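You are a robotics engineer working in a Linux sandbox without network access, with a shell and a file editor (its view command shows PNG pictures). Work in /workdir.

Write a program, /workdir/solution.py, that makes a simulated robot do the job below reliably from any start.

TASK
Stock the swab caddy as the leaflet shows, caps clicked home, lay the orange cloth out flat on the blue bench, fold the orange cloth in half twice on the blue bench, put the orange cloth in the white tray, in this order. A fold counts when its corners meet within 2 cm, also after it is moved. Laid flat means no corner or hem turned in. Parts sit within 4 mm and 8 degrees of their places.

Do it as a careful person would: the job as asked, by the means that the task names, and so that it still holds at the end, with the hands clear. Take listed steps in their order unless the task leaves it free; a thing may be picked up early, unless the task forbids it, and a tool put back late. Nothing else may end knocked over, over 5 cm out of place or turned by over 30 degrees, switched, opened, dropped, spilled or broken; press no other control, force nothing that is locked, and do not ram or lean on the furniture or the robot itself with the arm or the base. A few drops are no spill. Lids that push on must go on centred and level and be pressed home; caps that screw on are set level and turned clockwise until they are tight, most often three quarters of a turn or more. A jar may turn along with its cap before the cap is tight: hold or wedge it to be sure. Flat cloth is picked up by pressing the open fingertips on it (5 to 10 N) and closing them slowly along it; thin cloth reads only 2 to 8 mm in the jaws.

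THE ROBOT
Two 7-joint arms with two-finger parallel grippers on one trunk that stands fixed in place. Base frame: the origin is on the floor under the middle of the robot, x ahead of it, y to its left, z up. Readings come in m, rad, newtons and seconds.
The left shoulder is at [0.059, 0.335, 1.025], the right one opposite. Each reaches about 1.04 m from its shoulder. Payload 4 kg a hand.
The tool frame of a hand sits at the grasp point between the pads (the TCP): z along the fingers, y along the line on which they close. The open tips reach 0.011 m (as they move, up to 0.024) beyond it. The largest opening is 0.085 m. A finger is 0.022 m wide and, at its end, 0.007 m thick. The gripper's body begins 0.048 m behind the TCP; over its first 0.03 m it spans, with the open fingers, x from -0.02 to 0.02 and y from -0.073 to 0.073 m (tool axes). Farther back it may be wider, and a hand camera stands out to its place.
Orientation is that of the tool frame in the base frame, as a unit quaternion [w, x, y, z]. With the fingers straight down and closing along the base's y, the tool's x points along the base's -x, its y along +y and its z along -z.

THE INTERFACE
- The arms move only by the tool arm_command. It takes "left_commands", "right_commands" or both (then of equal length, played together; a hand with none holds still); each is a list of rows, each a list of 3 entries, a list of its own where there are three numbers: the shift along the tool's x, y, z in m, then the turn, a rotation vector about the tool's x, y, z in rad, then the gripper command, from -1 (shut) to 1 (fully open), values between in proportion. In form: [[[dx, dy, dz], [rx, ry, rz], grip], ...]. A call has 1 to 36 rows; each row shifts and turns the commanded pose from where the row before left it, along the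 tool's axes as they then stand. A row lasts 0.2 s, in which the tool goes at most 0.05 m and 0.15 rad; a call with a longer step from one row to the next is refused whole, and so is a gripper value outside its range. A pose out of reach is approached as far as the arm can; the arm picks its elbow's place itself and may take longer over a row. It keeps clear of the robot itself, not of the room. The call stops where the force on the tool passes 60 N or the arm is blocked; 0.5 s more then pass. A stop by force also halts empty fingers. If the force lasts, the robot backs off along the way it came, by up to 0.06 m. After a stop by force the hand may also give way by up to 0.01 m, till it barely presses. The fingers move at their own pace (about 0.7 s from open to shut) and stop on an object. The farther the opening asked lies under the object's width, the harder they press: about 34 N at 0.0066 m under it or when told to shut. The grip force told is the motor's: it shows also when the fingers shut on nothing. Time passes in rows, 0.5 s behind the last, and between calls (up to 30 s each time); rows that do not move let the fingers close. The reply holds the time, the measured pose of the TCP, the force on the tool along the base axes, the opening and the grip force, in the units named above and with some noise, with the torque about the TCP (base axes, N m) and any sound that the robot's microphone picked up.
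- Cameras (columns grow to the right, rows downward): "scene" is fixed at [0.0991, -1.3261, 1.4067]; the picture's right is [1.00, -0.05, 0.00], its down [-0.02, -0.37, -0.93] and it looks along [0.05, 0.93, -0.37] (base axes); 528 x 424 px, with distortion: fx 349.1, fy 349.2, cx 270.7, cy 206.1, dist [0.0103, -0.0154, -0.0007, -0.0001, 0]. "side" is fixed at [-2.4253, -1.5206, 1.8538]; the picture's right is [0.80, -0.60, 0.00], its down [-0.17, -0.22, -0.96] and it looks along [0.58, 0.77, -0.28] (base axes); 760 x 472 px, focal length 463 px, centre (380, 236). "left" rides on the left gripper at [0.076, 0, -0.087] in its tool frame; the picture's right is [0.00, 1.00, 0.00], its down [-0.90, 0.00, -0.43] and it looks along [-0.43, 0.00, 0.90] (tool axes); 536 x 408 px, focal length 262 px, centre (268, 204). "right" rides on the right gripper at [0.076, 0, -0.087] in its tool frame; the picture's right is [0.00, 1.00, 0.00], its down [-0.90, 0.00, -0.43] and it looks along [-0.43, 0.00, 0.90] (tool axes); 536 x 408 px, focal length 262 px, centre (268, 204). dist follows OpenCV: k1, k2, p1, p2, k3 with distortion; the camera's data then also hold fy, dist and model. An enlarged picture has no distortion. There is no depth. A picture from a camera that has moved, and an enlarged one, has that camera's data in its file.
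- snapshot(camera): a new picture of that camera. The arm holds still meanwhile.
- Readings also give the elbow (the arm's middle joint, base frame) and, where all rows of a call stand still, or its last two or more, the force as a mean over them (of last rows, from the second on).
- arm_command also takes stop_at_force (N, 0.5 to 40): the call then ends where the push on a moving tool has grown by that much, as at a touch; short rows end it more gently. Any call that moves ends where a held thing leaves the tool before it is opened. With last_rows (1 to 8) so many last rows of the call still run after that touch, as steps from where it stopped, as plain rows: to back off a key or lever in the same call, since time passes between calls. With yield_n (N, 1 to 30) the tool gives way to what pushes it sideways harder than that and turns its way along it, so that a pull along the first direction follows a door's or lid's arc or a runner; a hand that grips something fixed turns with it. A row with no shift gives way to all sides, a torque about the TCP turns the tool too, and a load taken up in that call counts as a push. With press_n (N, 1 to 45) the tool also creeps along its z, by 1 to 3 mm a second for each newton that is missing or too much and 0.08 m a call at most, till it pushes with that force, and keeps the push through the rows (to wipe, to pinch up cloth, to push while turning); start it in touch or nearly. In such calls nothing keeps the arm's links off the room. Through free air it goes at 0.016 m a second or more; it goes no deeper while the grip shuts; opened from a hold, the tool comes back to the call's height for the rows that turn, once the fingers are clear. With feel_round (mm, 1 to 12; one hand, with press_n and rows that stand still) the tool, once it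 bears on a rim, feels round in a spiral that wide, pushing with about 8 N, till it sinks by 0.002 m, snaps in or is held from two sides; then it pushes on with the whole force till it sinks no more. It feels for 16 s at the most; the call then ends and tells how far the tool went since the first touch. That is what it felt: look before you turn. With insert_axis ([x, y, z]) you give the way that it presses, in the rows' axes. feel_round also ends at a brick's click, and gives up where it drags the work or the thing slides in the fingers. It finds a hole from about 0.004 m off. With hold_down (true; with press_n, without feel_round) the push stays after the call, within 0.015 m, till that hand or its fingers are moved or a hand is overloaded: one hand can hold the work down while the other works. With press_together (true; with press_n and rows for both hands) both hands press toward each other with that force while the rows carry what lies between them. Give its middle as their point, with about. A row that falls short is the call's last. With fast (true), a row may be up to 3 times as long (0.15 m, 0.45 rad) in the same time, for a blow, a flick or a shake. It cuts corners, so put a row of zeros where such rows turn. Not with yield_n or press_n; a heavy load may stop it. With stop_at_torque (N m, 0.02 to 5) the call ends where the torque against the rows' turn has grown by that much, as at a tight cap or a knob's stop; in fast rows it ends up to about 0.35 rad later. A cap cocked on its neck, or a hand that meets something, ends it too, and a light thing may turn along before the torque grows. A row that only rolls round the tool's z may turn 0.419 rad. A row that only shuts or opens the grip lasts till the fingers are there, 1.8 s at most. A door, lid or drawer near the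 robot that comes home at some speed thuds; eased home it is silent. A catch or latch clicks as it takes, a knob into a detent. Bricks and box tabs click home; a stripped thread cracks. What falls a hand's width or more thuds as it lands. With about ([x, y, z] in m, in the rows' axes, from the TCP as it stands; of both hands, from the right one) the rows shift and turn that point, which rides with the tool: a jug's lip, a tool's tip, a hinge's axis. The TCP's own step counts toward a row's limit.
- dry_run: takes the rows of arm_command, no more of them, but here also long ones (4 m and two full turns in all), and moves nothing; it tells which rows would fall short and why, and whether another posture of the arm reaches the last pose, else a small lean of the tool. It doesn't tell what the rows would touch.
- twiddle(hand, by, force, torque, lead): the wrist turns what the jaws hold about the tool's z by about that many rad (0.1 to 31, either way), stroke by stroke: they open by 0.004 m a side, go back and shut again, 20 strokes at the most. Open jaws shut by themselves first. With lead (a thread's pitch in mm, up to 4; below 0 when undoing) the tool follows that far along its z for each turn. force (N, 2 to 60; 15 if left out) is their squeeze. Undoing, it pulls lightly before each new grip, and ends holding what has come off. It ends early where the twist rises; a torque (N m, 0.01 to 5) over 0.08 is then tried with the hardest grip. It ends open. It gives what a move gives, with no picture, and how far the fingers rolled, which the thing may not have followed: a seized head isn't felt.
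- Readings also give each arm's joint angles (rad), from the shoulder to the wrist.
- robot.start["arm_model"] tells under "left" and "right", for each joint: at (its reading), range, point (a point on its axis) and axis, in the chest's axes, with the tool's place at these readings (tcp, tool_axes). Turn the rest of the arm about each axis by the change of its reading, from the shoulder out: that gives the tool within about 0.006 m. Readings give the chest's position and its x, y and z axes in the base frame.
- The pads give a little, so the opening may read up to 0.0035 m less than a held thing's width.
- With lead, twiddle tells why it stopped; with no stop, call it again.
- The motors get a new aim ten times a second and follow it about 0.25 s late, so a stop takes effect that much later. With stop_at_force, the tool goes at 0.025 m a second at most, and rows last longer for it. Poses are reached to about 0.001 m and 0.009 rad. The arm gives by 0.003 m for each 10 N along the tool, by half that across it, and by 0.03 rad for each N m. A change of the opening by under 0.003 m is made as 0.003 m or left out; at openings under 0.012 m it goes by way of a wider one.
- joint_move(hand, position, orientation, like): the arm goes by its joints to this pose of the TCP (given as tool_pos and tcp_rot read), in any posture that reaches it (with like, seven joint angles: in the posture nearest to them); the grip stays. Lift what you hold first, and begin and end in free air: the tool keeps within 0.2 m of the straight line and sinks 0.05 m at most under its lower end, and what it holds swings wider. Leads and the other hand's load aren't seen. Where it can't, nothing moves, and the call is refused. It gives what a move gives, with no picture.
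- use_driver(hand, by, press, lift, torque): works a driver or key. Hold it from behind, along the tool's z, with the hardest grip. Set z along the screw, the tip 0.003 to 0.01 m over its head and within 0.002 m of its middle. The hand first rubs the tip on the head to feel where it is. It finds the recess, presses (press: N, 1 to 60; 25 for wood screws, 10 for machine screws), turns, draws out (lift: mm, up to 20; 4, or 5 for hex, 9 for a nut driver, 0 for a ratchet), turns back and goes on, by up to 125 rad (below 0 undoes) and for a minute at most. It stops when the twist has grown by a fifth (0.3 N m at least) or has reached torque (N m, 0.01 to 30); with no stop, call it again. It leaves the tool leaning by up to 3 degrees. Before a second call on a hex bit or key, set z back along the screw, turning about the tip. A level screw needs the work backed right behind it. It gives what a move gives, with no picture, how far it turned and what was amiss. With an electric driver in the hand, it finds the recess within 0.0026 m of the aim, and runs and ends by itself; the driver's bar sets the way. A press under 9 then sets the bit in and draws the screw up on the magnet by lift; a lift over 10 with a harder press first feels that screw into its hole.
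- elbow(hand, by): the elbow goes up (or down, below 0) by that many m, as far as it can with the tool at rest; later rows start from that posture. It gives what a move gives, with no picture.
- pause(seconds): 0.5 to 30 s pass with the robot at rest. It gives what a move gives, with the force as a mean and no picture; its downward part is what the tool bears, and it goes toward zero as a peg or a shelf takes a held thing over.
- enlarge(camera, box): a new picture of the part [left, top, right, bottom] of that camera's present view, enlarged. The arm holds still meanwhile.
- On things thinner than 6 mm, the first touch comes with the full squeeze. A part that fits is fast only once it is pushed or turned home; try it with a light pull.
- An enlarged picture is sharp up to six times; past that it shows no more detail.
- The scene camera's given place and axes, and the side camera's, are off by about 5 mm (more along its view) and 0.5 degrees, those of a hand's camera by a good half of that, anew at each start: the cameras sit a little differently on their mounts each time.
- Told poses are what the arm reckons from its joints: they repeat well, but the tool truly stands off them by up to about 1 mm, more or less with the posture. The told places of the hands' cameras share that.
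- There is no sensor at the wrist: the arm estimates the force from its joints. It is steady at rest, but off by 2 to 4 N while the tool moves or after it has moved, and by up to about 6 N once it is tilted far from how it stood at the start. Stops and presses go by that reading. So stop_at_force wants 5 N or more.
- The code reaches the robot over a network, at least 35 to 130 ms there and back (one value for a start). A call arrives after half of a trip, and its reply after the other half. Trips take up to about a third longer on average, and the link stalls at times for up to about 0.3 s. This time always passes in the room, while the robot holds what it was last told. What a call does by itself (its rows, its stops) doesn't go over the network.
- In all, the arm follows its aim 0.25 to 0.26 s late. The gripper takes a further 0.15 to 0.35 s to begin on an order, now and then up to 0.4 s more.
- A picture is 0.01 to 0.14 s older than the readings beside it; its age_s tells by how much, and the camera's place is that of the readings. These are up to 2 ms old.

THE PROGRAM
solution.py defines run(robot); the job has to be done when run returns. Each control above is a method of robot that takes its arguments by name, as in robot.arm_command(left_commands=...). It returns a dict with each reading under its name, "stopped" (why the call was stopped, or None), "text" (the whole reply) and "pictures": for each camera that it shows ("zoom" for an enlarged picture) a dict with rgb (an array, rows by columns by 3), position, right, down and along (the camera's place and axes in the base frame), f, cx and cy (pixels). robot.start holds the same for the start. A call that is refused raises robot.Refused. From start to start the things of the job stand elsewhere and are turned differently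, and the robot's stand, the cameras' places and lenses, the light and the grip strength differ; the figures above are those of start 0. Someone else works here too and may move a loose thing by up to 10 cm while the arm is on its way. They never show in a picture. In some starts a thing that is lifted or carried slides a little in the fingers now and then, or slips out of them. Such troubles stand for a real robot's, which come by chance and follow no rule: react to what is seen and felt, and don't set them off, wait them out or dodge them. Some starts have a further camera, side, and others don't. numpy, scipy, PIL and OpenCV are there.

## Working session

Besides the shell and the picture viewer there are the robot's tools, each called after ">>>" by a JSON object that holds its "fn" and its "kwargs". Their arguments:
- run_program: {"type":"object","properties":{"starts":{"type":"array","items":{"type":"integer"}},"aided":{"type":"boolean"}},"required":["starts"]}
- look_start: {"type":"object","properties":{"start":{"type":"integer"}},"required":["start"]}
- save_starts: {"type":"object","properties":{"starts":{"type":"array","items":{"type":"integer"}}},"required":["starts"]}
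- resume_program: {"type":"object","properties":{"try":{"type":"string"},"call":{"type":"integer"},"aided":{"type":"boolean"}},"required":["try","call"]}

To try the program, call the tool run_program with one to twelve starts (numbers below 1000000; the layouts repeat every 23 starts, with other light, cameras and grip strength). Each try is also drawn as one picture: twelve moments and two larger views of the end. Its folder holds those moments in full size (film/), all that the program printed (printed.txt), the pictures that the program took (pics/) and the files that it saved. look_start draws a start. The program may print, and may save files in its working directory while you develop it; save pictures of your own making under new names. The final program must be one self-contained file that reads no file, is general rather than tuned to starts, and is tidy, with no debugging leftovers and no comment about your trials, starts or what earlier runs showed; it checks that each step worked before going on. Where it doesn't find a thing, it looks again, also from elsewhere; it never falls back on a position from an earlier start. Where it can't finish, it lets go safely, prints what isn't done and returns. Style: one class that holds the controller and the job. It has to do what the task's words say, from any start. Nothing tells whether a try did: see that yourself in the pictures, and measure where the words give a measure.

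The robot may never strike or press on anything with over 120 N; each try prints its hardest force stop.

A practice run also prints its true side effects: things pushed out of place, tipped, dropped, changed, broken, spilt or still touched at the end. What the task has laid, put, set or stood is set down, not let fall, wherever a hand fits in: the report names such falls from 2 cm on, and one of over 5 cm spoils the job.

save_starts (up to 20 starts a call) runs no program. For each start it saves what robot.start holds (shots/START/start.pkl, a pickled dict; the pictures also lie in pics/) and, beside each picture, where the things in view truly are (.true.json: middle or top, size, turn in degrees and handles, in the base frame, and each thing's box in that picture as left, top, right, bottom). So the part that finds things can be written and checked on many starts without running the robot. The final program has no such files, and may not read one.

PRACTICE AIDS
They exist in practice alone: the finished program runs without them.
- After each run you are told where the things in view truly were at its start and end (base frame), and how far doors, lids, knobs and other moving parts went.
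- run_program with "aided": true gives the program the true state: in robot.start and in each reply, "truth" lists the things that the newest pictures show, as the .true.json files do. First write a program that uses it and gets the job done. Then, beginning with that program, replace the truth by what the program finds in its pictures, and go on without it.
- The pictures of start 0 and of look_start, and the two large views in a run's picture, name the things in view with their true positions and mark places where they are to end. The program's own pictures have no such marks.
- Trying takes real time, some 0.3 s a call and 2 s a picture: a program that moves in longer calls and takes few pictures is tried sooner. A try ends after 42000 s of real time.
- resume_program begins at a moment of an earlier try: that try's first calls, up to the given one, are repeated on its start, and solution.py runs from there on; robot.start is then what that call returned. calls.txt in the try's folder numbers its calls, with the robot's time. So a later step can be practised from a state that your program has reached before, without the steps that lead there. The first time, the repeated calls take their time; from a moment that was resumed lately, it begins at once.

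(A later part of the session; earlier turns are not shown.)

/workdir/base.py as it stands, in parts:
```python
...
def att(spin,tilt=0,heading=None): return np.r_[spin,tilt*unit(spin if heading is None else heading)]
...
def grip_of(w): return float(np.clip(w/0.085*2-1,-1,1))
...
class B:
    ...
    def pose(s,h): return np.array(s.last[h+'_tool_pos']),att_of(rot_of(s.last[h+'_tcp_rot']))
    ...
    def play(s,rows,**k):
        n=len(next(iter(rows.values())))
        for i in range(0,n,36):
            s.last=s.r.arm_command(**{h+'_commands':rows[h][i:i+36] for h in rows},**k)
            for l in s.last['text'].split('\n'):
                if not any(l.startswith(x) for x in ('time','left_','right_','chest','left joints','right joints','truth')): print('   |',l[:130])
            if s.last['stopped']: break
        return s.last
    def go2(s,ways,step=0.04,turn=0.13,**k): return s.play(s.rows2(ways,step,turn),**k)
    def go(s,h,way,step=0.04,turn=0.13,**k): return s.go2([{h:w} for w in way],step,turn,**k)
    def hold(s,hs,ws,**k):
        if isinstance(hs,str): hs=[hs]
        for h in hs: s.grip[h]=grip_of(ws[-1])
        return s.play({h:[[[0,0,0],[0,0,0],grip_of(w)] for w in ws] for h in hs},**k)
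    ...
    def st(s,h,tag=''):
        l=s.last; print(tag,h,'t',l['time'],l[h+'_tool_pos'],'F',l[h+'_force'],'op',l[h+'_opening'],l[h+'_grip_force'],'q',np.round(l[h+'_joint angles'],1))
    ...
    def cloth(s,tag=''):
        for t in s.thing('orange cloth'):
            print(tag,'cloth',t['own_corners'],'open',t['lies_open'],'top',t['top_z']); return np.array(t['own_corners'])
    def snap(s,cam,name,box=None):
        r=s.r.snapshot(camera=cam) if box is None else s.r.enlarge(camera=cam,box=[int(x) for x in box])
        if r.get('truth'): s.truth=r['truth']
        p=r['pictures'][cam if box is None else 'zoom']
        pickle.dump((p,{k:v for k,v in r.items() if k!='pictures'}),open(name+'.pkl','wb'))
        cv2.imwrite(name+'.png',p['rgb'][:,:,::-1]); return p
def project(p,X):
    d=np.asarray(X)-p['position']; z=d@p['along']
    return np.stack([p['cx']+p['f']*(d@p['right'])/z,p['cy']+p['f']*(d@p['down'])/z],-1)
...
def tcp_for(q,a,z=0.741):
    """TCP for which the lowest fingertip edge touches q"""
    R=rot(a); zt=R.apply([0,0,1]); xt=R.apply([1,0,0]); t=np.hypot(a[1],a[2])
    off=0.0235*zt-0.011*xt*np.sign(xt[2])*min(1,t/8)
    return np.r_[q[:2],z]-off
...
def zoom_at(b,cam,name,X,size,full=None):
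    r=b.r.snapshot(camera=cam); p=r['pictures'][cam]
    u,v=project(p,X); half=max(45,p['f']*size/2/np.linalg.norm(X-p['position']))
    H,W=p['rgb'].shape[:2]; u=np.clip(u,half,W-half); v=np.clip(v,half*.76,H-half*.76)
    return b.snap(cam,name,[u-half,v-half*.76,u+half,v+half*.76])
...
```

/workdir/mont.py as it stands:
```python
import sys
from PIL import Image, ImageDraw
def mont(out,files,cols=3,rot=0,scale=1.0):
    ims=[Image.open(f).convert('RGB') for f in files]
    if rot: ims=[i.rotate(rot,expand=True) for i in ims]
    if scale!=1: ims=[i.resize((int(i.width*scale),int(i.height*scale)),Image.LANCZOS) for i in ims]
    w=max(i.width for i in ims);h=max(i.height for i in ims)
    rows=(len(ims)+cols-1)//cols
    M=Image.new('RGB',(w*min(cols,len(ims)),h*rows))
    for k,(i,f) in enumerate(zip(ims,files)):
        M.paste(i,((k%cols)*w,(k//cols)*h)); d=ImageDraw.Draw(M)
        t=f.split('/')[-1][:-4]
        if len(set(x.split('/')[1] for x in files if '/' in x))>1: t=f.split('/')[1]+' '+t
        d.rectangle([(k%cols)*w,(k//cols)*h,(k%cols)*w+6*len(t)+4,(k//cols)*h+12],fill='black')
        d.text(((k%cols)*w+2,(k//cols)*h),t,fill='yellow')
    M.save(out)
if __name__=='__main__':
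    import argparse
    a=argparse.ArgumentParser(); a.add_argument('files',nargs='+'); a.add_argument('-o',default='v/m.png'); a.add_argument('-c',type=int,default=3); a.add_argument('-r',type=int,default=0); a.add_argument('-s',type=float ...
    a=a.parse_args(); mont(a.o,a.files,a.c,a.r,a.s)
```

>>> {"fn": "resume_program", "kwargs": {"try": "008_start0", "call": 48, "aided": true}}

```text
start 0: the program ran to its end; ended at 149 s after 16 calls; force stops 0; side effects: none; picture: runs/011_start0/film.png
truly, at the start (base frame, m): alcohol spray middle [0.685, 0.375, 0.799], turned -90.0 degrees; swab tube middle [0.6, 0.375, 0.785], turned -90.0 degrees; swab tube middle [0.6, 0.325, 0.785], turned -90.0 degrees; inspection torch middle [0.685, 0.25, 0.79], turned -90.0 degrees; die brush middle [0.689, 0.19, 0.754], turned -90.0 degrees; test strip vial middle [0.733, 0.33, 0.776], turned -90.0 degrees; spray cap middle [0.685, 0.312, 0.762], turned -90.0 degrees; test swab middle [0.599, 0.258, 0.786], turned -90.0 degrees; test swab middle [0.602, 0.204, 0.786], turned -90.0 degrees; orange cloth middle [0.745, -0.081, 0.76], its own corners [[0.823, -0.037, 0.741], [0.801, -0.12, 0.741], [0.777, -0.109, 0.786], [0.709, 0.019, 0.741]], 24% lying open; blue bench top [0.81, 0.05, 0.74], turned -90.0 degrees; white tray top [0.756, -0.316, 0.744], turned -116.0 degrees; caddy board middle [0.71, 0.29, 0.769], turned -90.0 degrees; swab caddy middle [0.81, 0.29, 0.765], turned -90.0 degrees
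truly, at the end (base frame, m): alcohol spray middle [0.685, 0.375, 0.799], turned -90.0 degrees; swab tube middle [0.6, 0.375, 0.785], turned -90.0 degrees; swab tube middle [0.6, 0.325, 0.785], turned -90.0 degrees; inspection torch middle [0.685, 0.25, 0.79], turned -90.0 degrees; die brush middle [0.689, 0.19, 0.754], turned -90.0 degrees; test strip vial middle [0.733, 0.33, 0.776], turned -90.0 degrees; spray cap middle [0.685, 0.312, 0.762], turned -90.0 degrees; test swab middle [0.6, 0.258, 0.786], turned -90.0 degrees; test swab middle [0.602, 0.204, 0.786], turned -90.0 degrees; orange cloth middle [0.694, 0.005, 0.742], its own corners [[0.544, -0.133, 0.747], [0.826, -0.137, 0.741], [0.846, 0.139, 0.743], [0.566, 0.143, 0.759]], 97% lying open; blue bench top [0.81, 0.05, 0.74], turned -90.0 degrees; white tray top [0.756, -0.316, 0.744], turned -116.0 degrees; caddy board middle [0.71, 0.29, 0.769], turned -90.0 degrees; swab caddy middle [0.81, 0.29, 0.765], turned -90.0 degrees; cloth tray middle [0.756, -0.316, 0.752], turned -116.0 degrees
 cloth [[0.552, -0.135, 0.751], [0.804, -0.128, 0.741], [0.781, 0.164, 0.754], [0.584, 0.134, 0.743]] open 0.83 top 0.765
pinch right [ 0.7914 -0.121 ] [ 4.5037 14.9537  1.1779]
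pinched 7.5 right t 122.8 [0.8001, -0.1206, 0.7659] F [0.3, -1.1, 5.8] op 0.002 8.9 q [ 0.2  1.2 -0.4  0.7  0.5  1.  -0.4]
 cloth [[0.568, -0.146, 0.749], [0.791, -0.101, 0.749], [0.81, 0.145, 0.746], [0.597, 0.13, 0.743]] open 0.8 top 0.766
pinch left [0.7987 0.1361] [ 4.5037 19.9382  1.5705]
pinched 7.4 left t 133.7 [0.8053, 0.1339, 0.7673] F [-0.4, -0.3, 7.2] op 0.0023 13.3 q [ 0.2  1.2 -0.3  0.8  0.5  0.8 -0.6]
 cloth [[0.575, -0.135, 0.749], [0.791, -0.101, 0.749], [0.808, 0.134, 0.741], [0.611, 0.142, 0.746]] open 0.79 top 0.767
[ 4.6604 20.2592  1.0551] [ 4.3919 14.894   1.3759]
 left t 137.5 [0.6584, 0.129, 1.0952] F [2.3, -9.4, 0.4] op 0.0029 15.1 q [ 0.2  0.5 -0.3  1.3  0.5  1.  -0.6]
 right t 137.5 [0.6566, -0.1298, 1.1001] F [0.8, 10.8, -0.3] op 0.0029 12.6 q [ 0.2  0.4 -0.4  1.3  0.5  1.  -0.6]
 cloth [[0.641, -0.119, 0.797], [0.656, -0.13, 1.074], [0.665, 0.129, 1.068], [0.612, 0.157, 0.839]] open 0.14 top 1.086
 cloth [[0.546, -0.133, 0.747], [0.814, -0.132, 0.751], [0.824, 0.13, 0.748], [0.564, 0.144, 0.759]] open 0.94 top 0.764
   | right hand out of reach, approached as far as the arm can: row 1 (row 1: the arm can't take that pose from this posture; short by 
 cloth [[0.544, -0.133, 0.747], [0.826, -0.137, 0.741], [0.846, 0.139, 0.743], [0.566, 0.143, 0.759]] open 0.97 top 0.759
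```

```bash
cd /workdir; R=$(ls -d runs/* | tail -1); python3 mont.py -c 3 $R/a[1-9].png; tail -1 $R/calls.txt
```

```text
64 148.9 s snapshot
```

View /workdir/v/m.png

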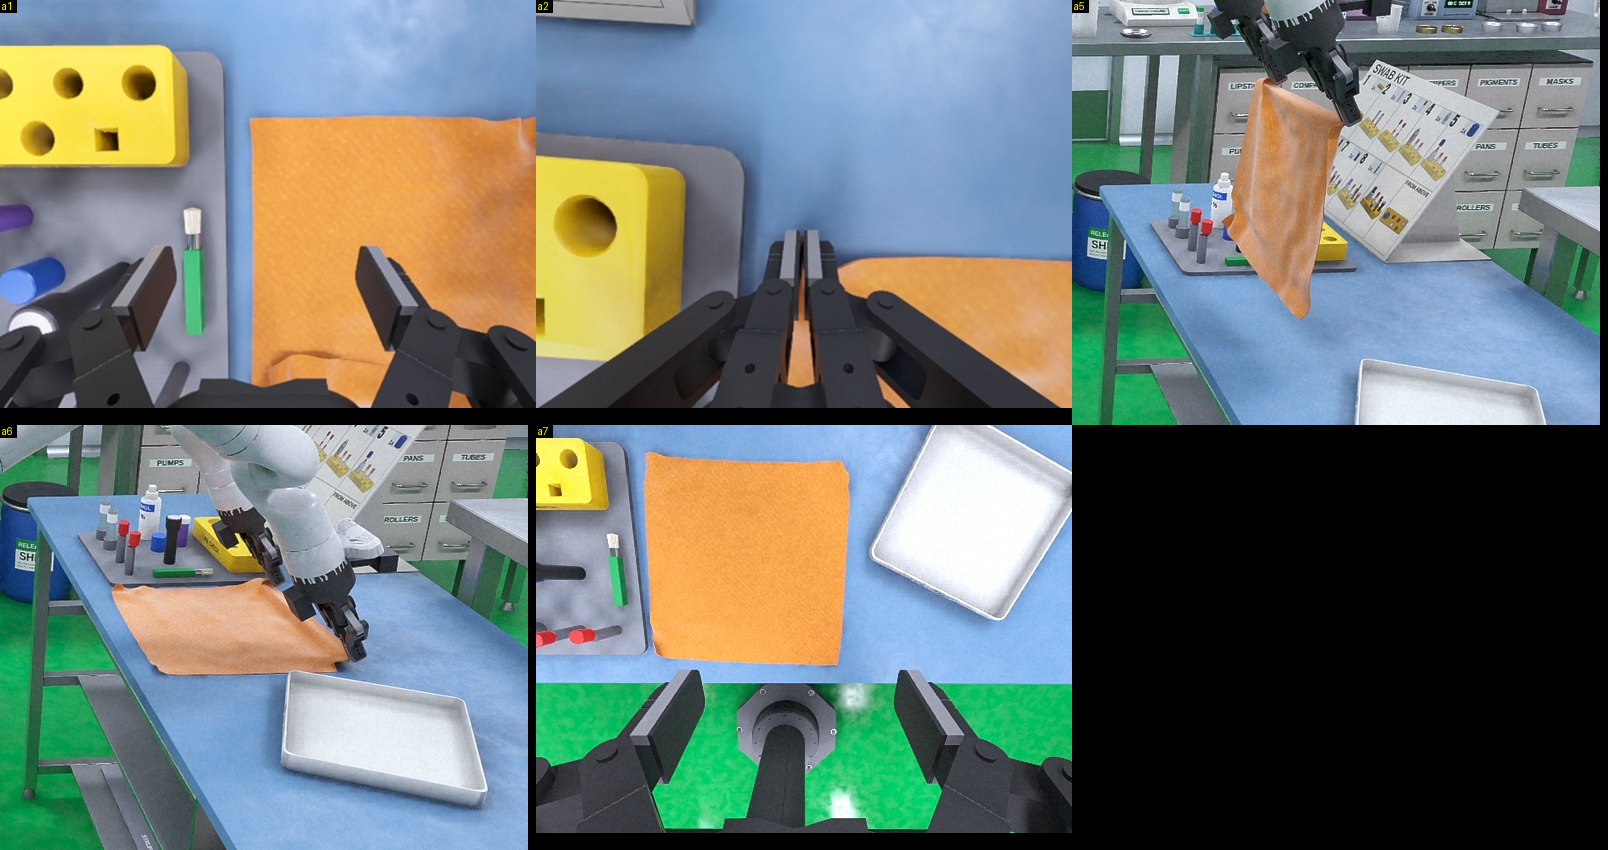

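```bash
cd /workdir; cat > e7.py <<'E'
def run(robot):
    b=B(robot)
    p=b.snap('right','a0'); c=b.cloth()
    for i in range(4): zoom_at(b,'right',f'a1{i}',c[i],0.1)
    b.go('right',[([0.50,-0.05,0.86],att(10,45))])
    p=b.snap('right','a2'); 
    for i in range(4): zoom_at(b,'right',f'a3{i}',c[i],0.1)
    robot.pause(seconds=10)
    b.snap('right','a4'); c=b.cloth()
E
cat base.py e7.py > solution.py
```

```text
(no output)
```

>>> {"fn": "resume_program", "kwargs": {"try": "011_start0", "call": 64, "aided": true}}

```text
start 0: the program ran to its end; ended at 166 s after 21 calls; force stops 0; side effects: none; picture: runs/012_start0/film.png
truly, at the start (base frame, m): alcohol spray middle [0.685, 0.375, 0.799], turned -90.0 degrees; swab tube middle [0.6, 0.375, 0.785], turned -90.0 degrees; swab tube middle [0.6, 0.325, 0.785], turned -90.0 degrees; inspection torch middle [0.685, 0.25, 0.79], turned -90.0 degrees; die brush middle [0.689, 0.19, 0.754], turned -90.0 degrees; test strip vial middle [0.733, 0.33, 0.776], turned -90.0 degrees; spray cap middle [0.685, 0.312, 0.762], turned -90.0 degrees; test swab middle [0.599, 0.258, 0.786], turned -90.0 degrees; test swab middle [0.602, 0.204, 0.786], turned -90.0 degrees; orange cloth middle [0.745, -0.081, 0.76], its own corners [[0.823, -0.037, 0.741], [0.801, -0.12, 0.741], [0.777, -0.109, 0.786], [0.709, 0.019, 0.741]], 24% lying open; blue bench top [0.81, 0.05, 0.74], turned -90.0 degrees; white tray top [0.756, -0.316, 0.744], turned -116.0 degrees; caddy board middle [0.71, 0.29, 0.769], turned -90.0 degrees; swab caddy middle [0.81, 0.29, 0.765], turned -90.0 degrees
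truly, at the end (base frame, m): alcohol spray middle [0.685, 0.375, 0.799], turned -90.0 degrees; swab tube middle [0.6, 0.375, 0.785], turned -90.0 degrees; swab tube middle [0.6, 0.325, 0.785], turned -90.0 degrees; inspection torch middle [0.685, 0.25, 0.79], turned -90.0 degrees; die brush middle [0.689, 0.19, 0.754], turned -90.0 degrees; test strip vial middle [0.733, 0.33, 0.776], turned -90.0 degrees; spray cap middle [0.685, 0.312, 0.762], turned -90.0 degrees; test swab middle [0.6, 0.258, 0.786], turned -90.0 degrees; test swab middle [0.602, 0.204, 0.786], turned -90.0 degrees; orange cloth middle [0.694, 0.005, 0.742], its own corners [[0.544, -0.133, 0.747], [0.826, -0.137, 0.741], [0.846, 0.139, 0.743], [0.566, 0.143, 0.759]], 97% lying open; blue bench top [0.81, 0.05, 0.74], turned -90.0 degrees; white tray top [0.756, -0.316, 0.744], turned -116.0 degrees; caddy board middle [0.71, 0.29, 0.769], turned -90.0 degrees; cloth tray middle [0.756, -0.316, 0.752], turned -116.0 degrees; swab caddy middle [0.81, 0.29, 0.765], turned -90.0 degrees
 cloth [[0.544, -0.133, 0.747], [0.826, -0.137, 0.741], [0.846, 0.139, 0.743], [0.566, 0.143, 0.759]] open 0.97 top 0.759
 cloth [[0.544, -0.133, 0.747], [0.826, -0.137, 0.741], [0.846, 0.139, 0.743], [0.566, 0.143, 0.759]] open 0.97 top 0.759
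```

```bash
cd /workdir; R=$(ls -d runs/* | tail -1); python3 mont.py -c 4 -s 0.75 $R/a1?.png $R/a3?.png $R/a2.png; tail -1 $R/calls.txt
```

```text
85 165.9 s snapshot
```

View /workdir/v/m.png

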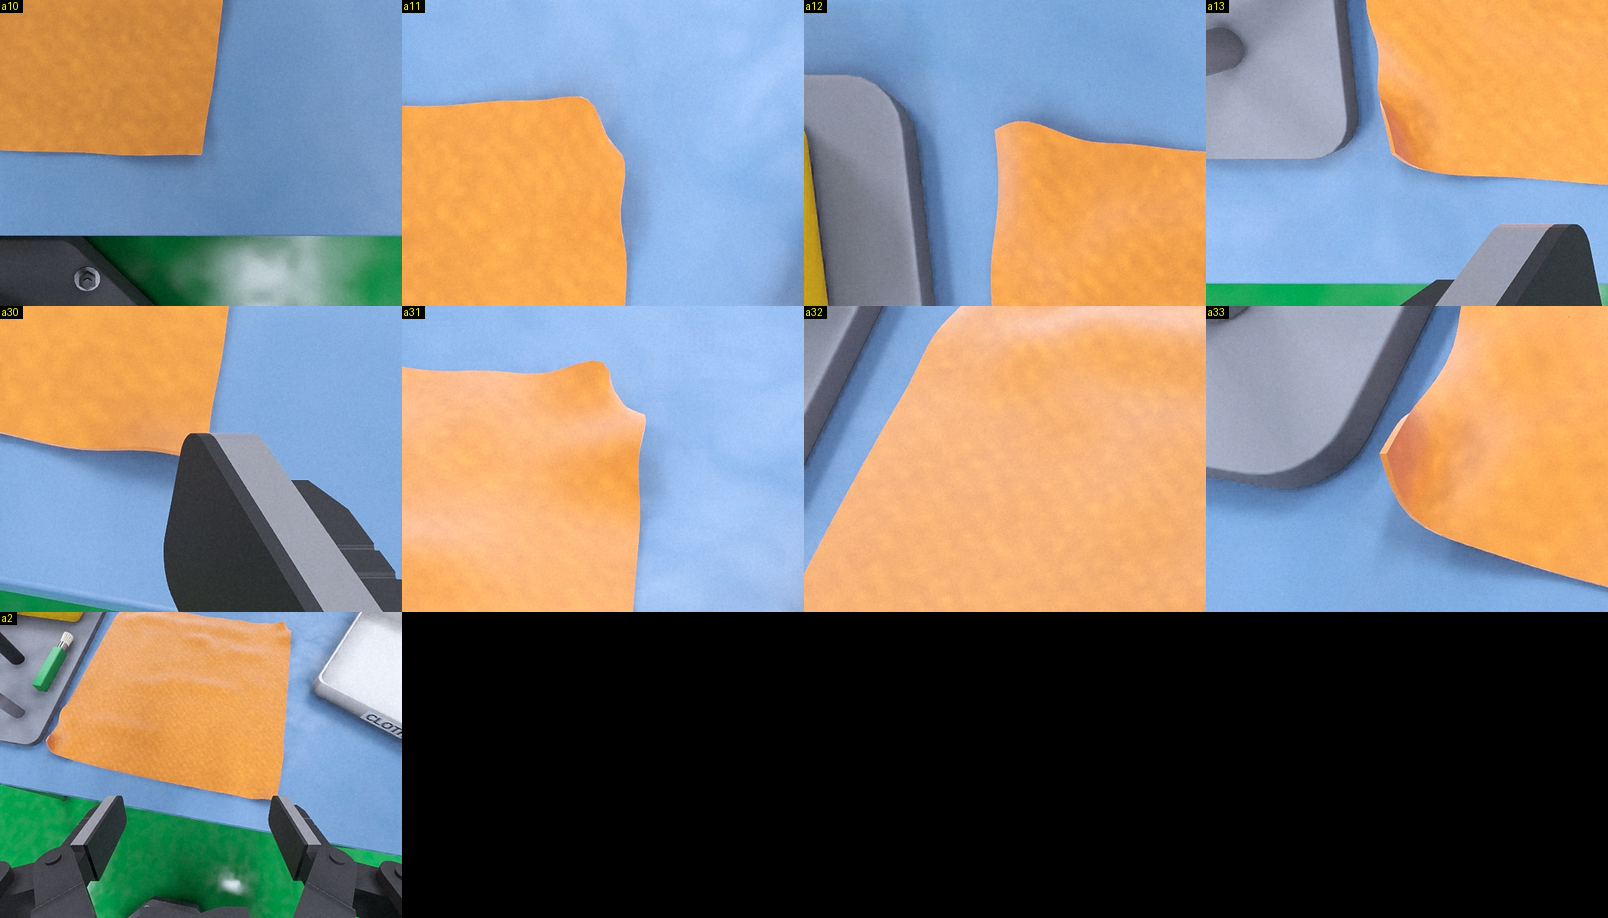

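```bash
cd /workdir; cat > e8.py <<'E'
def run(robot):
    b=B(robot)
    b.go2([{'left':([0.46,0.15,0.9],att(-60,60)),'right':([0.56,-0.1,0.9],att(90,0))},{'left':([0.475,0.07,0.755],att(-75,75))}])
    b.st('left')
    p=b.snap('left','a0'); c=b.cloth()
    k=0
    for (q,w) in (([0.553,-0.07],0.03),([0.60,-0.05],0.04)):
        a=att(90,0); P=tcp_for(np.array(q),a)
        u,v=project(p,np.r_[q,0.75]); box=[u-55,v-45,u+55,v+39]
        b.go('right',[(P+[0,0,0.03],a,w),(P+[0,0,0.001],a,w)])
        b.hold('right',[w],press_n=7); b.st('right','press')
        b.snap('left',f'b{k}0',box)
        b.hold('right',[w/2],press_n=7); b.st('right','half')
        b.snap('left',f'b{k}1',box)
        b.hold('right',[0],press_n=7); b.st('right','shut')
        b.snap('left',f'b{k}2',box); b.cloth()
        b.go('right',[(P+[0,0,0.02],a)]); b.st('right','up')
        b.snap('left',f'b{k}3',box); b.cloth()
        b.go('right',[(P+[0,0,0.006],a)])
        b.hold('right',[0.02]); b.st('right','open')
        b.snap('left',f'b{k}4',box)
        b.go('right',[(P+[0,0,0.04],a)])
        b.snap('left',f'b{k}5',box); b.cloth()
        k+=1
E
cat base.py e8.py > solution.py
```

```text
(no output)
```

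>>> {"fn": "resume_program", "kwargs": {"try": "011_start0", "call": 64, "aided": true}}

```text
start 0: the program ran to its end; ended at 183 s after 30 calls; force stops 0; side effects: none; picture: runs/013_start0/film.png
truly, at the start (base frame, m): alcohol spray middle [0.685, 0.375, 0.799], turned -90.0 degrees; swab tube middle [0.6, 0.375, 0.785], turned -90.0 degrees; swab tube middle [0.6, 0.325, 0.785], turned -90.0 degrees; inspection torch middle [0.685, 0.25, 0.79], turned -90.0 degrees; die brush middle [0.689, 0.19, 0.754], turned -90.0 degrees; test strip vial middle [0.733, 0.33, 0.776], turned -90.0 degrees; spray cap middle [0.685, 0.312, 0.762], turned -90.0 degrees; test swab middle [0.599, 0.258, 0.786], turned -90.0 degrees; test swab middle [0.602, 0.204, 0.786], turned -90.0 degrees; orange cloth middle [0.745, -0.081, 0.76], its own corners [[0.823, -0.037, 0.741], [0.801, -0.12, 0.741], [0.777, -0.109, 0.786], [0.709, 0.019, 0.741]], 24% lying open; blue bench top [0.81, 0.05, 0.74], turned -90.0 degrees; white tray top [0.756, -0.316, 0.744], turned -116.0 degrees; caddy board middle [0.71, 0.29, 0.769], turned -90.0 degrees; swab caddy middle [0.81, 0.29, 0.765], turned -90.0 degrees
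truly, at the end (base frame, m): alcohol spray middle [0.685, 0.375, 0.799], turned -90.0 degrees; swab tube middle [0.6, 0.375, 0.785], turned -90.0 degrees; swab tube middle [0.6, 0.325, 0.785], turned -90.0 degrees; spray cap middle [0.685, 0.312, 0.762], turned -90.0 degrees; orange cloth middle [0.666, -0.004, 0.743], its own corners [[0.525, -0.133, 0.744], [0.788, -0.148, 0.741], [0.822, 0.124, 0.743], [0.542, 0.128, 0.759]], 92% lying open; blue bench top [0.81, 0.05, 0.74], turned -90.0 degrees; white tray top [0.756, -0.316, 0.744], turned -116.0 degrees; cloth tray middle [0.756, -0.316, 0.752], turned -116.0 degrees; caddy board middle [0.71, 0.29, 0.769], turned -90.0 degrees; swab caddy middle [0.81, 0.29, 0.765], turned -90.0 degrees; pink mailer middle [0.785, 0.137, 0.501], turned -90.0 degrees; pink mailer left outer wall middle [0.785, 0.26, 0.501], turned to -0.0 degrees (shut 90.0, open 0.0); pump leaflet middle [0.858, -0.206, 0.533], turned 0.0 degrees; pink mailer back wall middle [0.871, 0.137, 0.501], turned to -0.0 degrees (shut 90.0, open 0.0)
truly, parts that move: pink mailer left outer wall turns from 90 (shut) to 0 (open) degrees: -0 at the start, -0 to -0 on the way, -0 at the end; pink mailer back wall turns from 90 (shut) to 0 (open) degrees: -0 at the start, -0 to -0 on the way, -0 at the end
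 left t 153.2 [0.4754, 0.0706, 0.7536] F [6.2, 1.2, 1.0] op 0.0848 0.0 q [-0.9  1.9 -1.1  2.   0.4  0.   1.7]
 cloth [[0.544, -0.133, 0.747], [0.826, -0.137, 0.741], [0.846, 0.139, 0.743], [0.566, 0.143, 0.759]] open 0.97 top 0.759
press right t 156.1 [0.5529, -0.0698, 0.7646] F [-1.0, 0.1, 3.7] op 0.0304 0.4 q [ 0.1  1.  -0.7  1.4  0.7  0.9  0.6]
half right t 157.9 [0.5541, -0.0689, 0.7654] F [0.3, -0.3, 6.1] op 0.0133 0.9 q [ 0.1  1.  -0.7  1.4  0.7  1.   0.6]
shut right t 163.7 [0.5535, -0.0696, 0.7652] F [-0.2, -0.9, 8.0] op 0.002 7.5 q [ 0.1  1.  -0.7  1.4  0.7  1.   0.6]
 cloth [[0.523, -0.115, 0.75], [0.803, -0.145, 0.741], [0.827, 0.132, 0.743], [0.547, 0.125, 0.759]] open 0.92 top 0.759
up right t 164.8 [0.552, -0.0702, 0.7808] F [-0.5, -0.1, -1.3] op 0.002 7.4 q [ 0.1  1.  -0.7  1.4  0.7  1.   0.6]
 cloth [[0.517, -0.118, 0.743], [0.802, -0.146, 0.741], [0.825, 0.132, 0.743], [0.544, 0.123, 0.759]] open 0.93 top 0.766
open right t 167.0 [0.5528, -0.07, 0.771] F [0.1, 0.0, 1.8] op 0.02 0.1 q [ 0.1  1.  -0.7  1.4  0.7  1.   0.6]
 cloth [[0.518, -0.127, 0.745], [0.802, -0.145, 0.741], [0.825, 0.132, 0.743], [0.544, 0.124, 0.759]] open 0.94 top 0.759
press right t 170.2 [0.6005, -0.0498, 0.7637] F [-1.2, -1.0, 3.2] op 0.0404 0.1 q [ 0.2  1.1 -0.6  1.2  0.7  1.1  0.7]
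half right t 172.4 [0.6017, -0.0494, 0.7654] F [-0.5, -0.8, 7.1] op 0.0185 0.4 q [ 0.2  1.1 -0.6  1.2  0.6  1.1  0.7]
shut right t 178.2 [0.6009, -0.0492, 0.7652] F [-1.3, 0.0, 7.3] op 0.0023 4.0 q [ 0.2  1.1 -0.6  1.2  0.7  1.1  0.7]
 cloth [[0.529, -0.128, 0.743], [0.788, -0.148, 0.741], [0.822, 0.124, 0.743], [0.542, 0.127, 0.759]] open 0.9 top 0.769
up right t 179.4 [0.5993, -0.0509, 0.7792] F [0.1, 0.0, 0.1] op 0.0023 4.5 q [ 0.2  1.1 -0.6  1.2  0.6  1.1  0.7]
 cloth [[0.531, -0.13, 0.745], [0.788, -0.148, 0.741], [0.822, 0.124, 0.743], [0.542, 0.126, 0.759]] open 0.89 top 0.771
open right t 181.6 [0.6002, -0.0506, 0.7714] F [-0.4, 0.0, 0.2] op 0.0204 0.1 q [ 0.2  1.1 -0.6  1.2  0.6  1.1  0.7]
 cloth [[0.525, -0.133, 0.744], [0.788, -0.148, 0.741], [0.822, 0.124, 0.743], [0.542, 0.128, 0.759]] open 0.92 top 0.764
```

```bash
cd /workdir; R=$(ls -d runs/* | tail -1); cat $R/printed.txt; python3 mont.py -c 3 -s 0.8 $R/b??.png; tail -1 $R/calls.txt
```

```text
 left t 153.2 [0.4754, 0.0706, 0.7536] F [6.2, 1.2, 1.0] op 0.0848 0.0 q [-0.9  1.9 -1.1  2.   0.4  0.   1.7]
 cloth [[0.544, -0.133, 0.747], [0.826, -0.137, 0.741], [0.846, 0.139, 0.743], [0.566, 0.143, 0.759]] open 0.97 top 0.759
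press right t 156.1 [0.5529, -0.0698, 0.7646] F [-1.0, 0.1, 3.7] op 0.0304 0.4 q [ 0.1  1.  -0.7  1.4  0.7  0.9  0.6]
half right t 157.9 [0.5541, -0.0689, 0.7654] F [0.3, -0.3, 6.1] op 0.0133 0.9 q [ 0.1  1.  -0.7  1.4  0.7  1.   0.6]
shut right t 163.7 [0.5535, -0.0696, 0.7652] F [-0.2, -0.9, 8.0] op 0.002 7.5 q [ 0.1  1.  -0.7  1.4  0.7  1.   0.6]
 cloth [[0.523, -0.115, 0.75], [0.803, -0.145, 0.741], [0.827, 0.132, 0.743], [0.547, 0.125, 0.759]] open 0.92 top 0.759
up right t 164.8 [0.552, -0.0702, 0.7808] F [-0.5, -0.1, -1.3] op 0.002 7.4 q [ 0.1  1.  -0.7  1.4  0.7  1.   0.6]
 cloth [[0.517, -0.118, 0.743], [0.802, -0.146, 0.741], [0.825, 0.132, 0.743], [0.544, 0.123, 0.759]] open 0.93 top 0.766
open right t 167.0 [0.5528, -0.07, 0.771] F [0.1, 0.0, 1.8] op 0.02 0.1 q [ 0.1  1.  -0.7  1.4  0.7  1.   0.6]
 cloth [[0.518, -0.127, 0.745], [0.802, -0.145, 0.741], [0.825, 0.132, 0.743], [0.544, 0.124, 0.759]] open 0.94 top 0.759
press right t 170.2 [0.6005, -0.0498, 0.7637] F [-1.2, -1.0, 3.2] op 0.0404 0.1 q [ 0.2  1.1 -0.6  1.2  0.7  1.1  0.7]
half right t 172.4 [0.6017, -0.0494, 0.7654] F [-0.5, -0.8, 7.1] op 0.0185 0.4 q [ 0.2  1.1 -0.6  1.2  0.6  1.1  0.7]
shut right t 178.2 [0.6009, -0.0492, 0.7652] F [-1.3, 0.0, 7.3] op 0.0023 4.0 q [ 0.2  1.1 -0.6  1.2  0.7  1.1  0.7]
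 cloth [[0.529, -0.128, 0.743], [0.788, -0.148, 0.741], [0.822, 0.124, 0.743], [0.542, 0.127, 0.759]] open 0.9 top 0.769
up right t 179.4 [0.5993, -0.0509, 0.7792] F [0.1, 0.0, 0.1] op 0.0023 4.5 q [ 0.2  1.1 -0.6  1.2  0.6  1.1  0.7]
 cloth [[0.531, -0.13, 0.745], [0.788, -0.148, 0.741], [0.822, 0.124, 0.743], [0.542, 0.126, 0.759]] open 0.89 top 0.771
open right t 181.6 [0.6002, -0.0506, 0.7714] F [-0.4, 0.0, 0.2] op 0.0204 0.1 q [ 0.2  1.1 -0.6  1.2  0.6  1.1  0.7]
 cloth [[0.525, -0.133, 0.744], [0.788, -0.148, 0.741], [0.822, 0.124, 0.743], [0.542, 0.128, 0.759]] open 0.92 top 0.764
94 182.8 s enlarge
```

View /workdir/v/m.png

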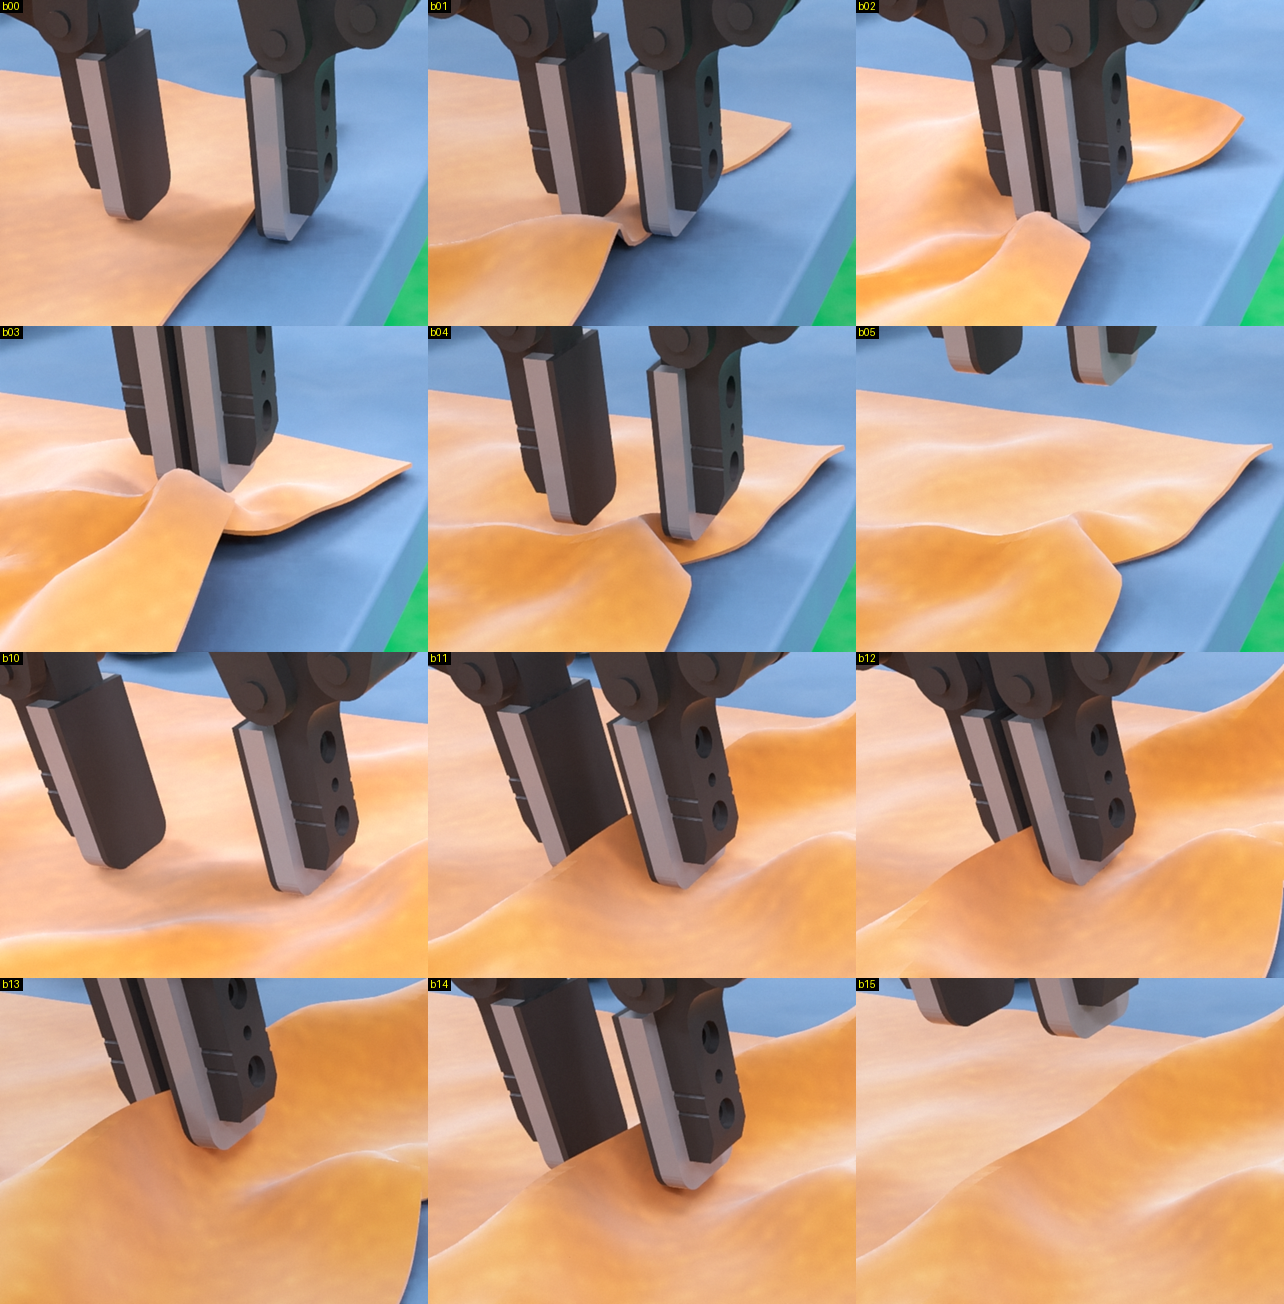

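```bash
cd /workdir; cat >> base.py <<'E'
def slowclose(b,hs,w,n,extra=4):
    ws=list(np.linspace(w,0,n+1)[1:])+[0]*extra
    for h in hs: b.grip[h]=-1
    return b.play({h:[[[0,0,0.00002],[0,0,0],grip_of(x)] for x in ws] for h in hs})
E
cat > e8.py <<'E'
def run(robot):
    b=B(robot)
    b.go2([{'left':([0.46,0.2,0.9],att(-60,50)),'right':([0.58,-0.1,0.9],att(0,0))}])
    p=b.snap('left','a0'); c=b.cloth()
    k=0
    for (t,ins,w,n) in ((0.04,0.010,0.012,3),(0.3,0.010,0.008,2),(0.55,0.02,0.012,3),(0.75,0.004,0.016,1)):
        q=c[0,:2]+t*(c[1,:2]-c[0,:2])+[0,ins]
        a=att(0,0 if t<0.5 else 10); P=tcp_for(np.array(q),a)
        u,v=project(p,np.r_[q,0.75]); box=[u-45,v-38,u+45,v+30]
        b.go('right',[(P+[0,0,0.03],a,w),(P+[0,0,-0.002],a,w)]); b.st('right','press')
        slowclose(b,['right'],w,n); b.st('right','shut')
        b.snap('left',f'b{k}2',box); b.cloth()
        b.go('right',[(P+[0,0,0.03],a)]); b.st('right','up')
        b.snap('left',f'b{k}3',box); b.cloth()
        b.go('right',[(P+[0,0,0.006],a)])
        b.hold('right',[0.014]); b.st('right','open')
        b.go('right',[(P+[0,0,0.04],a)])
        b.snap('left',f'b{k}5',box); c=b.cloth()
        k+=1
E
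cat base.py e8.py > solution.py
```

```text
(no output)
```

>>> {"fn": "resume_program", "kwargs": {"try": "011_start0", "call": 64, "aided": true}}

```text
start 0: the program crashed; ended at 177 s after 23 calls; force stops 0; side effects: cad cloth is still touched; picture: runs/014_start0/film.png
truly, at the start (base frame, m): alcohol spray middle [0.685, 0.375, 0.799], turned -90.0 degrees; swab tube middle [0.6, 0.375, 0.785], turned -90.0 degrees; swab tube middle [0.6, 0.325, 0.785], turned -90.0 degrees; inspection torch middle [0.685, 0.25, 0.79], turned -90.0 degrees; die brush middle [0.689, 0.19, 0.754], turned -90.0 degrees; test strip vial middle [0.733, 0.33, 0.776], turned -90.0 degrees; spray cap middle [0.685, 0.312, 0.762], turned -90.0 degrees; test swab middle [0.599, 0.258, 0.786], turned -90.0 degrees; test swab middle [0.602, 0.204, 0.786], turned -90.0 degrees; orange cloth middle [0.745, -0.081, 0.76], its own corners [[0.823, -0.037, 0.741], [0.801, -0.12, 0.741], [0.777, -0.109, 0.786], [0.709, 0.019, 0.741]], 24% lying open; blue bench top [0.81, 0.05, 0.74], turned -90.0 degrees; white tray top [0.756, -0.316, 0.744], turned -116.0 degrees; caddy board middle [0.71, 0.29, 0.769], turned -90.0 degrees; swab caddy middle [0.81, 0.29, 0.765], turned -90.0 degrees
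truly, at the end (base frame, m): alcohol spray middle [0.685, 0.375, 0.799], turned -90.0 degrees; swab tube middle [0.6, 0.375, 0.785], turned -90.0 degrees; swab tube middle [0.6, 0.325, 0.785], turned -90.0 degrees; inspection torch middle [0.685, 0.25, 0.79], turned -90.0 degrees; die brush middle [0.689, 0.19, 0.754], turned -90.0 degrees; test strip vial middle [0.733, 0.33, 0.776], turned -90.0 degrees; spray cap middle [0.685, 0.312, 0.762], turned -90.0 degrees; test swab middle [0.6, 0.258, 0.786], turned -90.0 degrees; test swab middle [0.602, 0.204, 0.786], turned -90.0 degrees; orange cloth middle [0.693, 0.004, 0.742], its own corners [[0.541, -0.137, 0.744], [0.824, -0.138, 0.741], [0.846, 0.138, 0.743], [0.566, 0.142, 0.759]], 97% lying open; blue bench top [0.81, 0.05, 0.74], turned -90.0 degrees; white tray top [0.756, -0.316, 0.744], turned -116.0 degrees; cloth tray middle [0.756, -0.316, 0.752], turned -116.0 degrees; caddy board middle [0.71, 0.29, 0.769], turned -90.0 degrees; pump leaflet middle [0.858, -0.206, 0.533], turned 0.0 degrees; pink mailer middle [0.785, 0.137, 0.501], turned -90.0 degrees
0.7]
 cloth [[0.542, -0.133, 0.741], [0.826, -0.137, 0.741], [0.846, 0.139, 0.743], [0.566, 0.143, 0.759]] open 0.97 top 0.759
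up right t 158.3 [0.5545, -0.1248, 0.792] F [0.6, -1.0, 0.6] op 0.0 27.1 q [ 0.2  0.8 -0.4  1.5  0.3  0.9 -0.7]
 cloth [[0.54, -0.136, 0.745], [0.826, -0.137, 0.741], [0.846, 0.139, 0.743], [0.566, 0.143, 0.759]] open 0.98 top 0.759
open right t 162.0 [0.5553, -0.1223, 0.7707] F [0.0, -0.8, 0.1] op 0.014 0.1 q [ 0.2  0.9 -0.4  1.5  0.4  0.8 -0.7]
 cloth [[0.54, -0.136, 0.745], [0.826, -0.137, 0.741], [0.846, 0.139, 0.743], [0.566, 0.143, 0.759]] open 0.98 top 0.759
press right t 164.3 [0.6279, -0.1259, 0.7659] F [1.2, -1.5, 2.5] op 0.0081 0.0 q [ 0.2  1.  -0.4  1.2  0.4  1.  -0.6]
shut right t 167.7 [0.6273, -0.1261, 0.7652] F [-0.3, -0.7, 5.1] op 0.0 27.5 q [ 0.2  1.  -0.4  1.2  0.4  1.  -0.6]
 cloth [[0.539, -0.136, 0.745], [0.825, -0.137, 0.741], [0.846, 0.138, 0.743], [0.566, 0.143, 0.759]] open 0.98 top 0.759
up right t 168.8 [0.6244, -0.1264, 0.7915] F [0.6, -0.1, 0.2] op 0.0 27.5 q [ 0.2  1.  -0.4  1.2  0.3  1.  -0.6]
 cloth [[0.539, -0.136, 0.744], [0.825, -0.138, 0.741], [0.846, 0.138, 0.743], [0.566, 0.143, 0.759]] open 0.98 top 0.759
open right t 171.1 [0.6257, -0.1265, 0.7706] F [-0.8, -1.0, 0.1] op 0.014 0.1 q [ 0.2  1.  -0.4  1.2  0.4  1.  -0.6]
 cloth [[0.539, -0.136, 0.744], [0.825, -0.138, 0.741], [0.846, 0.138, 0.743], [0.566, 0.143, 0.759]] open 0.98 top 0.759
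press right t 173.3 [0.7041, -0.116, 0.7676] F [0.3, 0.0, 2.4] op 0.0108 0.0 q [ 0.2  1.1 -0.3  1.1  0.4  0.9 -0.6]
shut right t 176.7 [0.7031, -0.1166, 0.7662] F [0.6, -1.5, 3.8] op 0.0 27.5 q [ 0.2  1.1 -0.3  1.1  0.4  0.9 -0.6]
Traceback (most recent call last):
  File "solution.py", line 147, in run
    b.snap('left',f'b{k}2',box); b.cloth()
    ~~~~~~^^^^^^^^^^^^^^^^^^^^^
  File "solution.py", line 65, in snap
    r=s.r.snapshot(camera=cam) if box is None else s.r.enlarge(camera=cam,box=[int(x) for x in box])
                                                   ~~~~~~~~~~~^^^^^^^^^^^^^^^^^^^^^^^^^^^^^^^^^^^^^^
Refused: -3 is not a number from 0 to 408
```

```bash
cd /workdir; R=$(ls -d runs/* | tail -1); cat $R/printed.txt | cut -c1-120; python3 mont.py -c 3 -s 0.7 $R/b??.png; tail -1 $R/calls.txt
```

```text
 cloth [[0.544, -0.133, 0.747], [0.826, -0.137, 0.741], [0.846, 0.139, 0.743], [0.566, 0.143, 0.759]] open 0.97 top 0.75
press right t 153.8 [0.5575, -0.1231, 0.7657] F [-0.4, -0.6, 7.4] op 0.012 0.1 q [ 0.2  0.9 -0.3  1.5  0.4  0.8 -0.7]
shut right t 157.1 [0.5571, -0.1227, 0.7653] F [0.1, 0.3, 7.0] op 0.0 26.9 q [ 0.2  0.9 -0.3  1.5  0.4  0.8 -0.7]
 cloth [[0.542, -0.133, 0.741], [0.826, -0.137, 0.741], [0.846, 0.139, 0.743], [0.566, 0.143, 0.759]] open 0.97 top 0.75
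up right t 158.3 [0.5545, -0.1248, 0.792] F [0.6, -1.0, 0.6] op 0.0 27.1 q [ 0.2  0.8 -0.4  1.5  0.3  0.9 -0.7]
 cloth [[0.54, -0.136, 0.745], [0.826, -0.137, 0.741], [0.846, 0.139, 0.743], [0.566, 0.143, 0.759]] open 0.98 top 0.759
open right t 162.0 [0.5553, -0.1223, 0.7707] F [0.0, -0.8, 0.1] op 0.014 0.1 q [ 0.2  0.9 -0.4  1.5  0.4  0.8 -0.7]
 cloth [[0.54, -0.136, 0.745], [0.826, -0.137, 0.741], [0.846, 0.139, 0.743], [0.566, 0.143, 0.759]] open 0.98 top 0.759
press right t 164.3 [0.6279, -0.1259, 0.7659] F [1.2, -1.5, 2.5] op 0.0081 0.0 q [ 0.2  1.  -0.4  1.2  0.4  1.  -0.6]
shut right t 167.7 [0.6273, -0.1261, 0.7652] F [-0.3, -0.7, 5.1] op 0.0 27.5 q [ 0.2  1.  -0.4  1.2  0.4  1.  -0.6]
 cloth [[0.539, -0.136, 0.745], [0.825, -0.137, 0.741], [0.846, 0.138, 0.743], [0.566, 0.143, 0.759]] open 0.98 top 0.75
up right t 168.8 [0.6244, -0.1264, 0.7915] F [0.6, -0.1, 0.2] op 0.0 27.5 q [ 0.2  1.  -0.4  1.2  0.3  1.  -0.6]
 cloth [[0.539, -0.136, 0.744], [0.825, -0.138, 0.741], [0.846, 0.138, 0.743], [0.566, 0.143, 0.759]] open 0.98 top 0.75
open right t 171.1 [0.6257, -0.1265, 0.7706] F [-0.8, -1.0, 0.1] op 0.014 0.1 q [ 0.2  1.  -0.4  1.2  0.4  1.  -0.6]
 cloth [[0.539, -0.136, 0.744], [0.825, -0.138, 0.741], [0.846, 0.138, 0.743], [0.566, 0.143, 0.759]] open 0.98 top 0.75
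press right t 173.3 [0.7041, -0.116, 0.7676] F [0.3, 0.0, 2.4] op 0.0108 0.0 q [ 0.2  1.1 -0.3  1.1  0.4  0.9 -0.6]
shut right t 176.7 [0.7031, -0.1166, 0.7662] F [0.6, -1.5, 3.8] op 0.0 27.5 q [ 0.2  1.1 -0.3  1.1  0.4  0.9 -0.6]
Traceback (most recent call last):
  File "solution.py", line 147, in run
    b.snap('left',f'b{k}2',box); b.cloth()
    ~~~~~~^^^^^^^^^^^^^^^^^^^^^
  File "solution.py", line 65, in snap
    r=s.r.snapshot(camera=cam) if box is None else s.r.enlarge(camera=cam,box=[int(x) for x in box])
                                                   ~~~~~~~~~~~^^^^^^^^^^^^^^^^^^^^^^^^^^^^^^^^^^^^^^
Refused: -3 is not a number from 0 to 408
86 176.7 s arm_command
```

View /workdir/v/m.png

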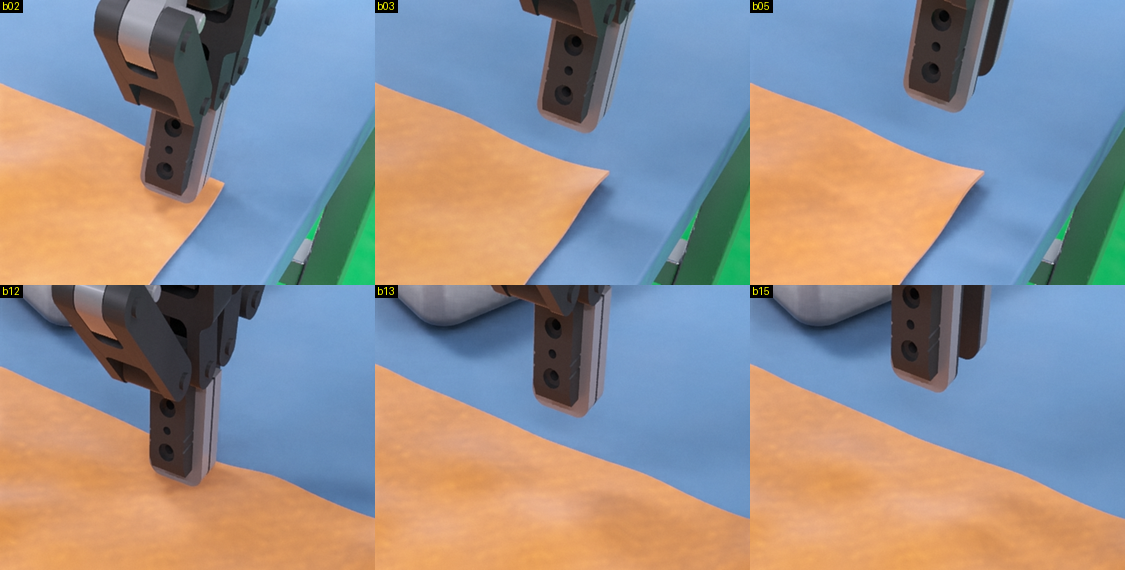

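```bash
cd /workdir; cat > e8.py <<'E'
def run(robot):
    b=B(robot)
    b.go2([{'left':([0.46,0.2,0.9],att(-60,50)),'right':([0.58,-0.1,0.9],att(0,0))},{'left':([0.50,0.08,0.82],att(-50,62))}])
    p=b.snap('left','a0'); c=b.cloth()
    k=0
    for (t,ins,w,n,mv) in ((0.02,0.002,0.02,4,0),(0.25,0.0,0.016,3,0),(0.5,0.001,0.02,4,1),(0.72,0.006,0.022,4,0)):
        q=c[0,:2]+t*(c[1,:2]-c[0,:2])+[0,ins]
        a=att(0,0 if t<0.6 else 10); P=tcp_for(np.array(q),a)
        u,v=project(p,np.r_[q,0.75]); v=max(v,40); u=min(u,490); box=[u-45,v-38,u+45,v+30]
        b.go('right',[(P+[0,0,0.03],a,w),(P+[0,0,0.001],a,w),(P+[0,0,-0.002],a,w)]); b.st('right','press')
        ws=list(np.linspace(w,0,n+1)[1:]); b.grip['right']=-1
        b.play({'right':[[[0,-mv*w/2/n*(1 if i<n else 0),0.00002],[0,0,0],grip_of(x)] for i,x in enumerate(ws+[0]*3)]}); b.st('right','shut')
        b.snap('left',f'b{k}2',box); b.cloth()
        P=b.pose('right')[0]
        b.go('right',[(P+[0,0,0.03],a)]); b.st('right','up')
        b.snap('left',f'b{k}3',box); b.cloth()
        b.go('right',[(P+[0,0,0.006],a)])
        b.hold('right',[0.014])
        b.go('right',[(P+[0,0,0.04],a)])
        b.snap('left',f'b{k}5',box); c=b.cloth()
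        k+=1
E
cat base.py e8.py > solution.py
```

```text
(no output)
```

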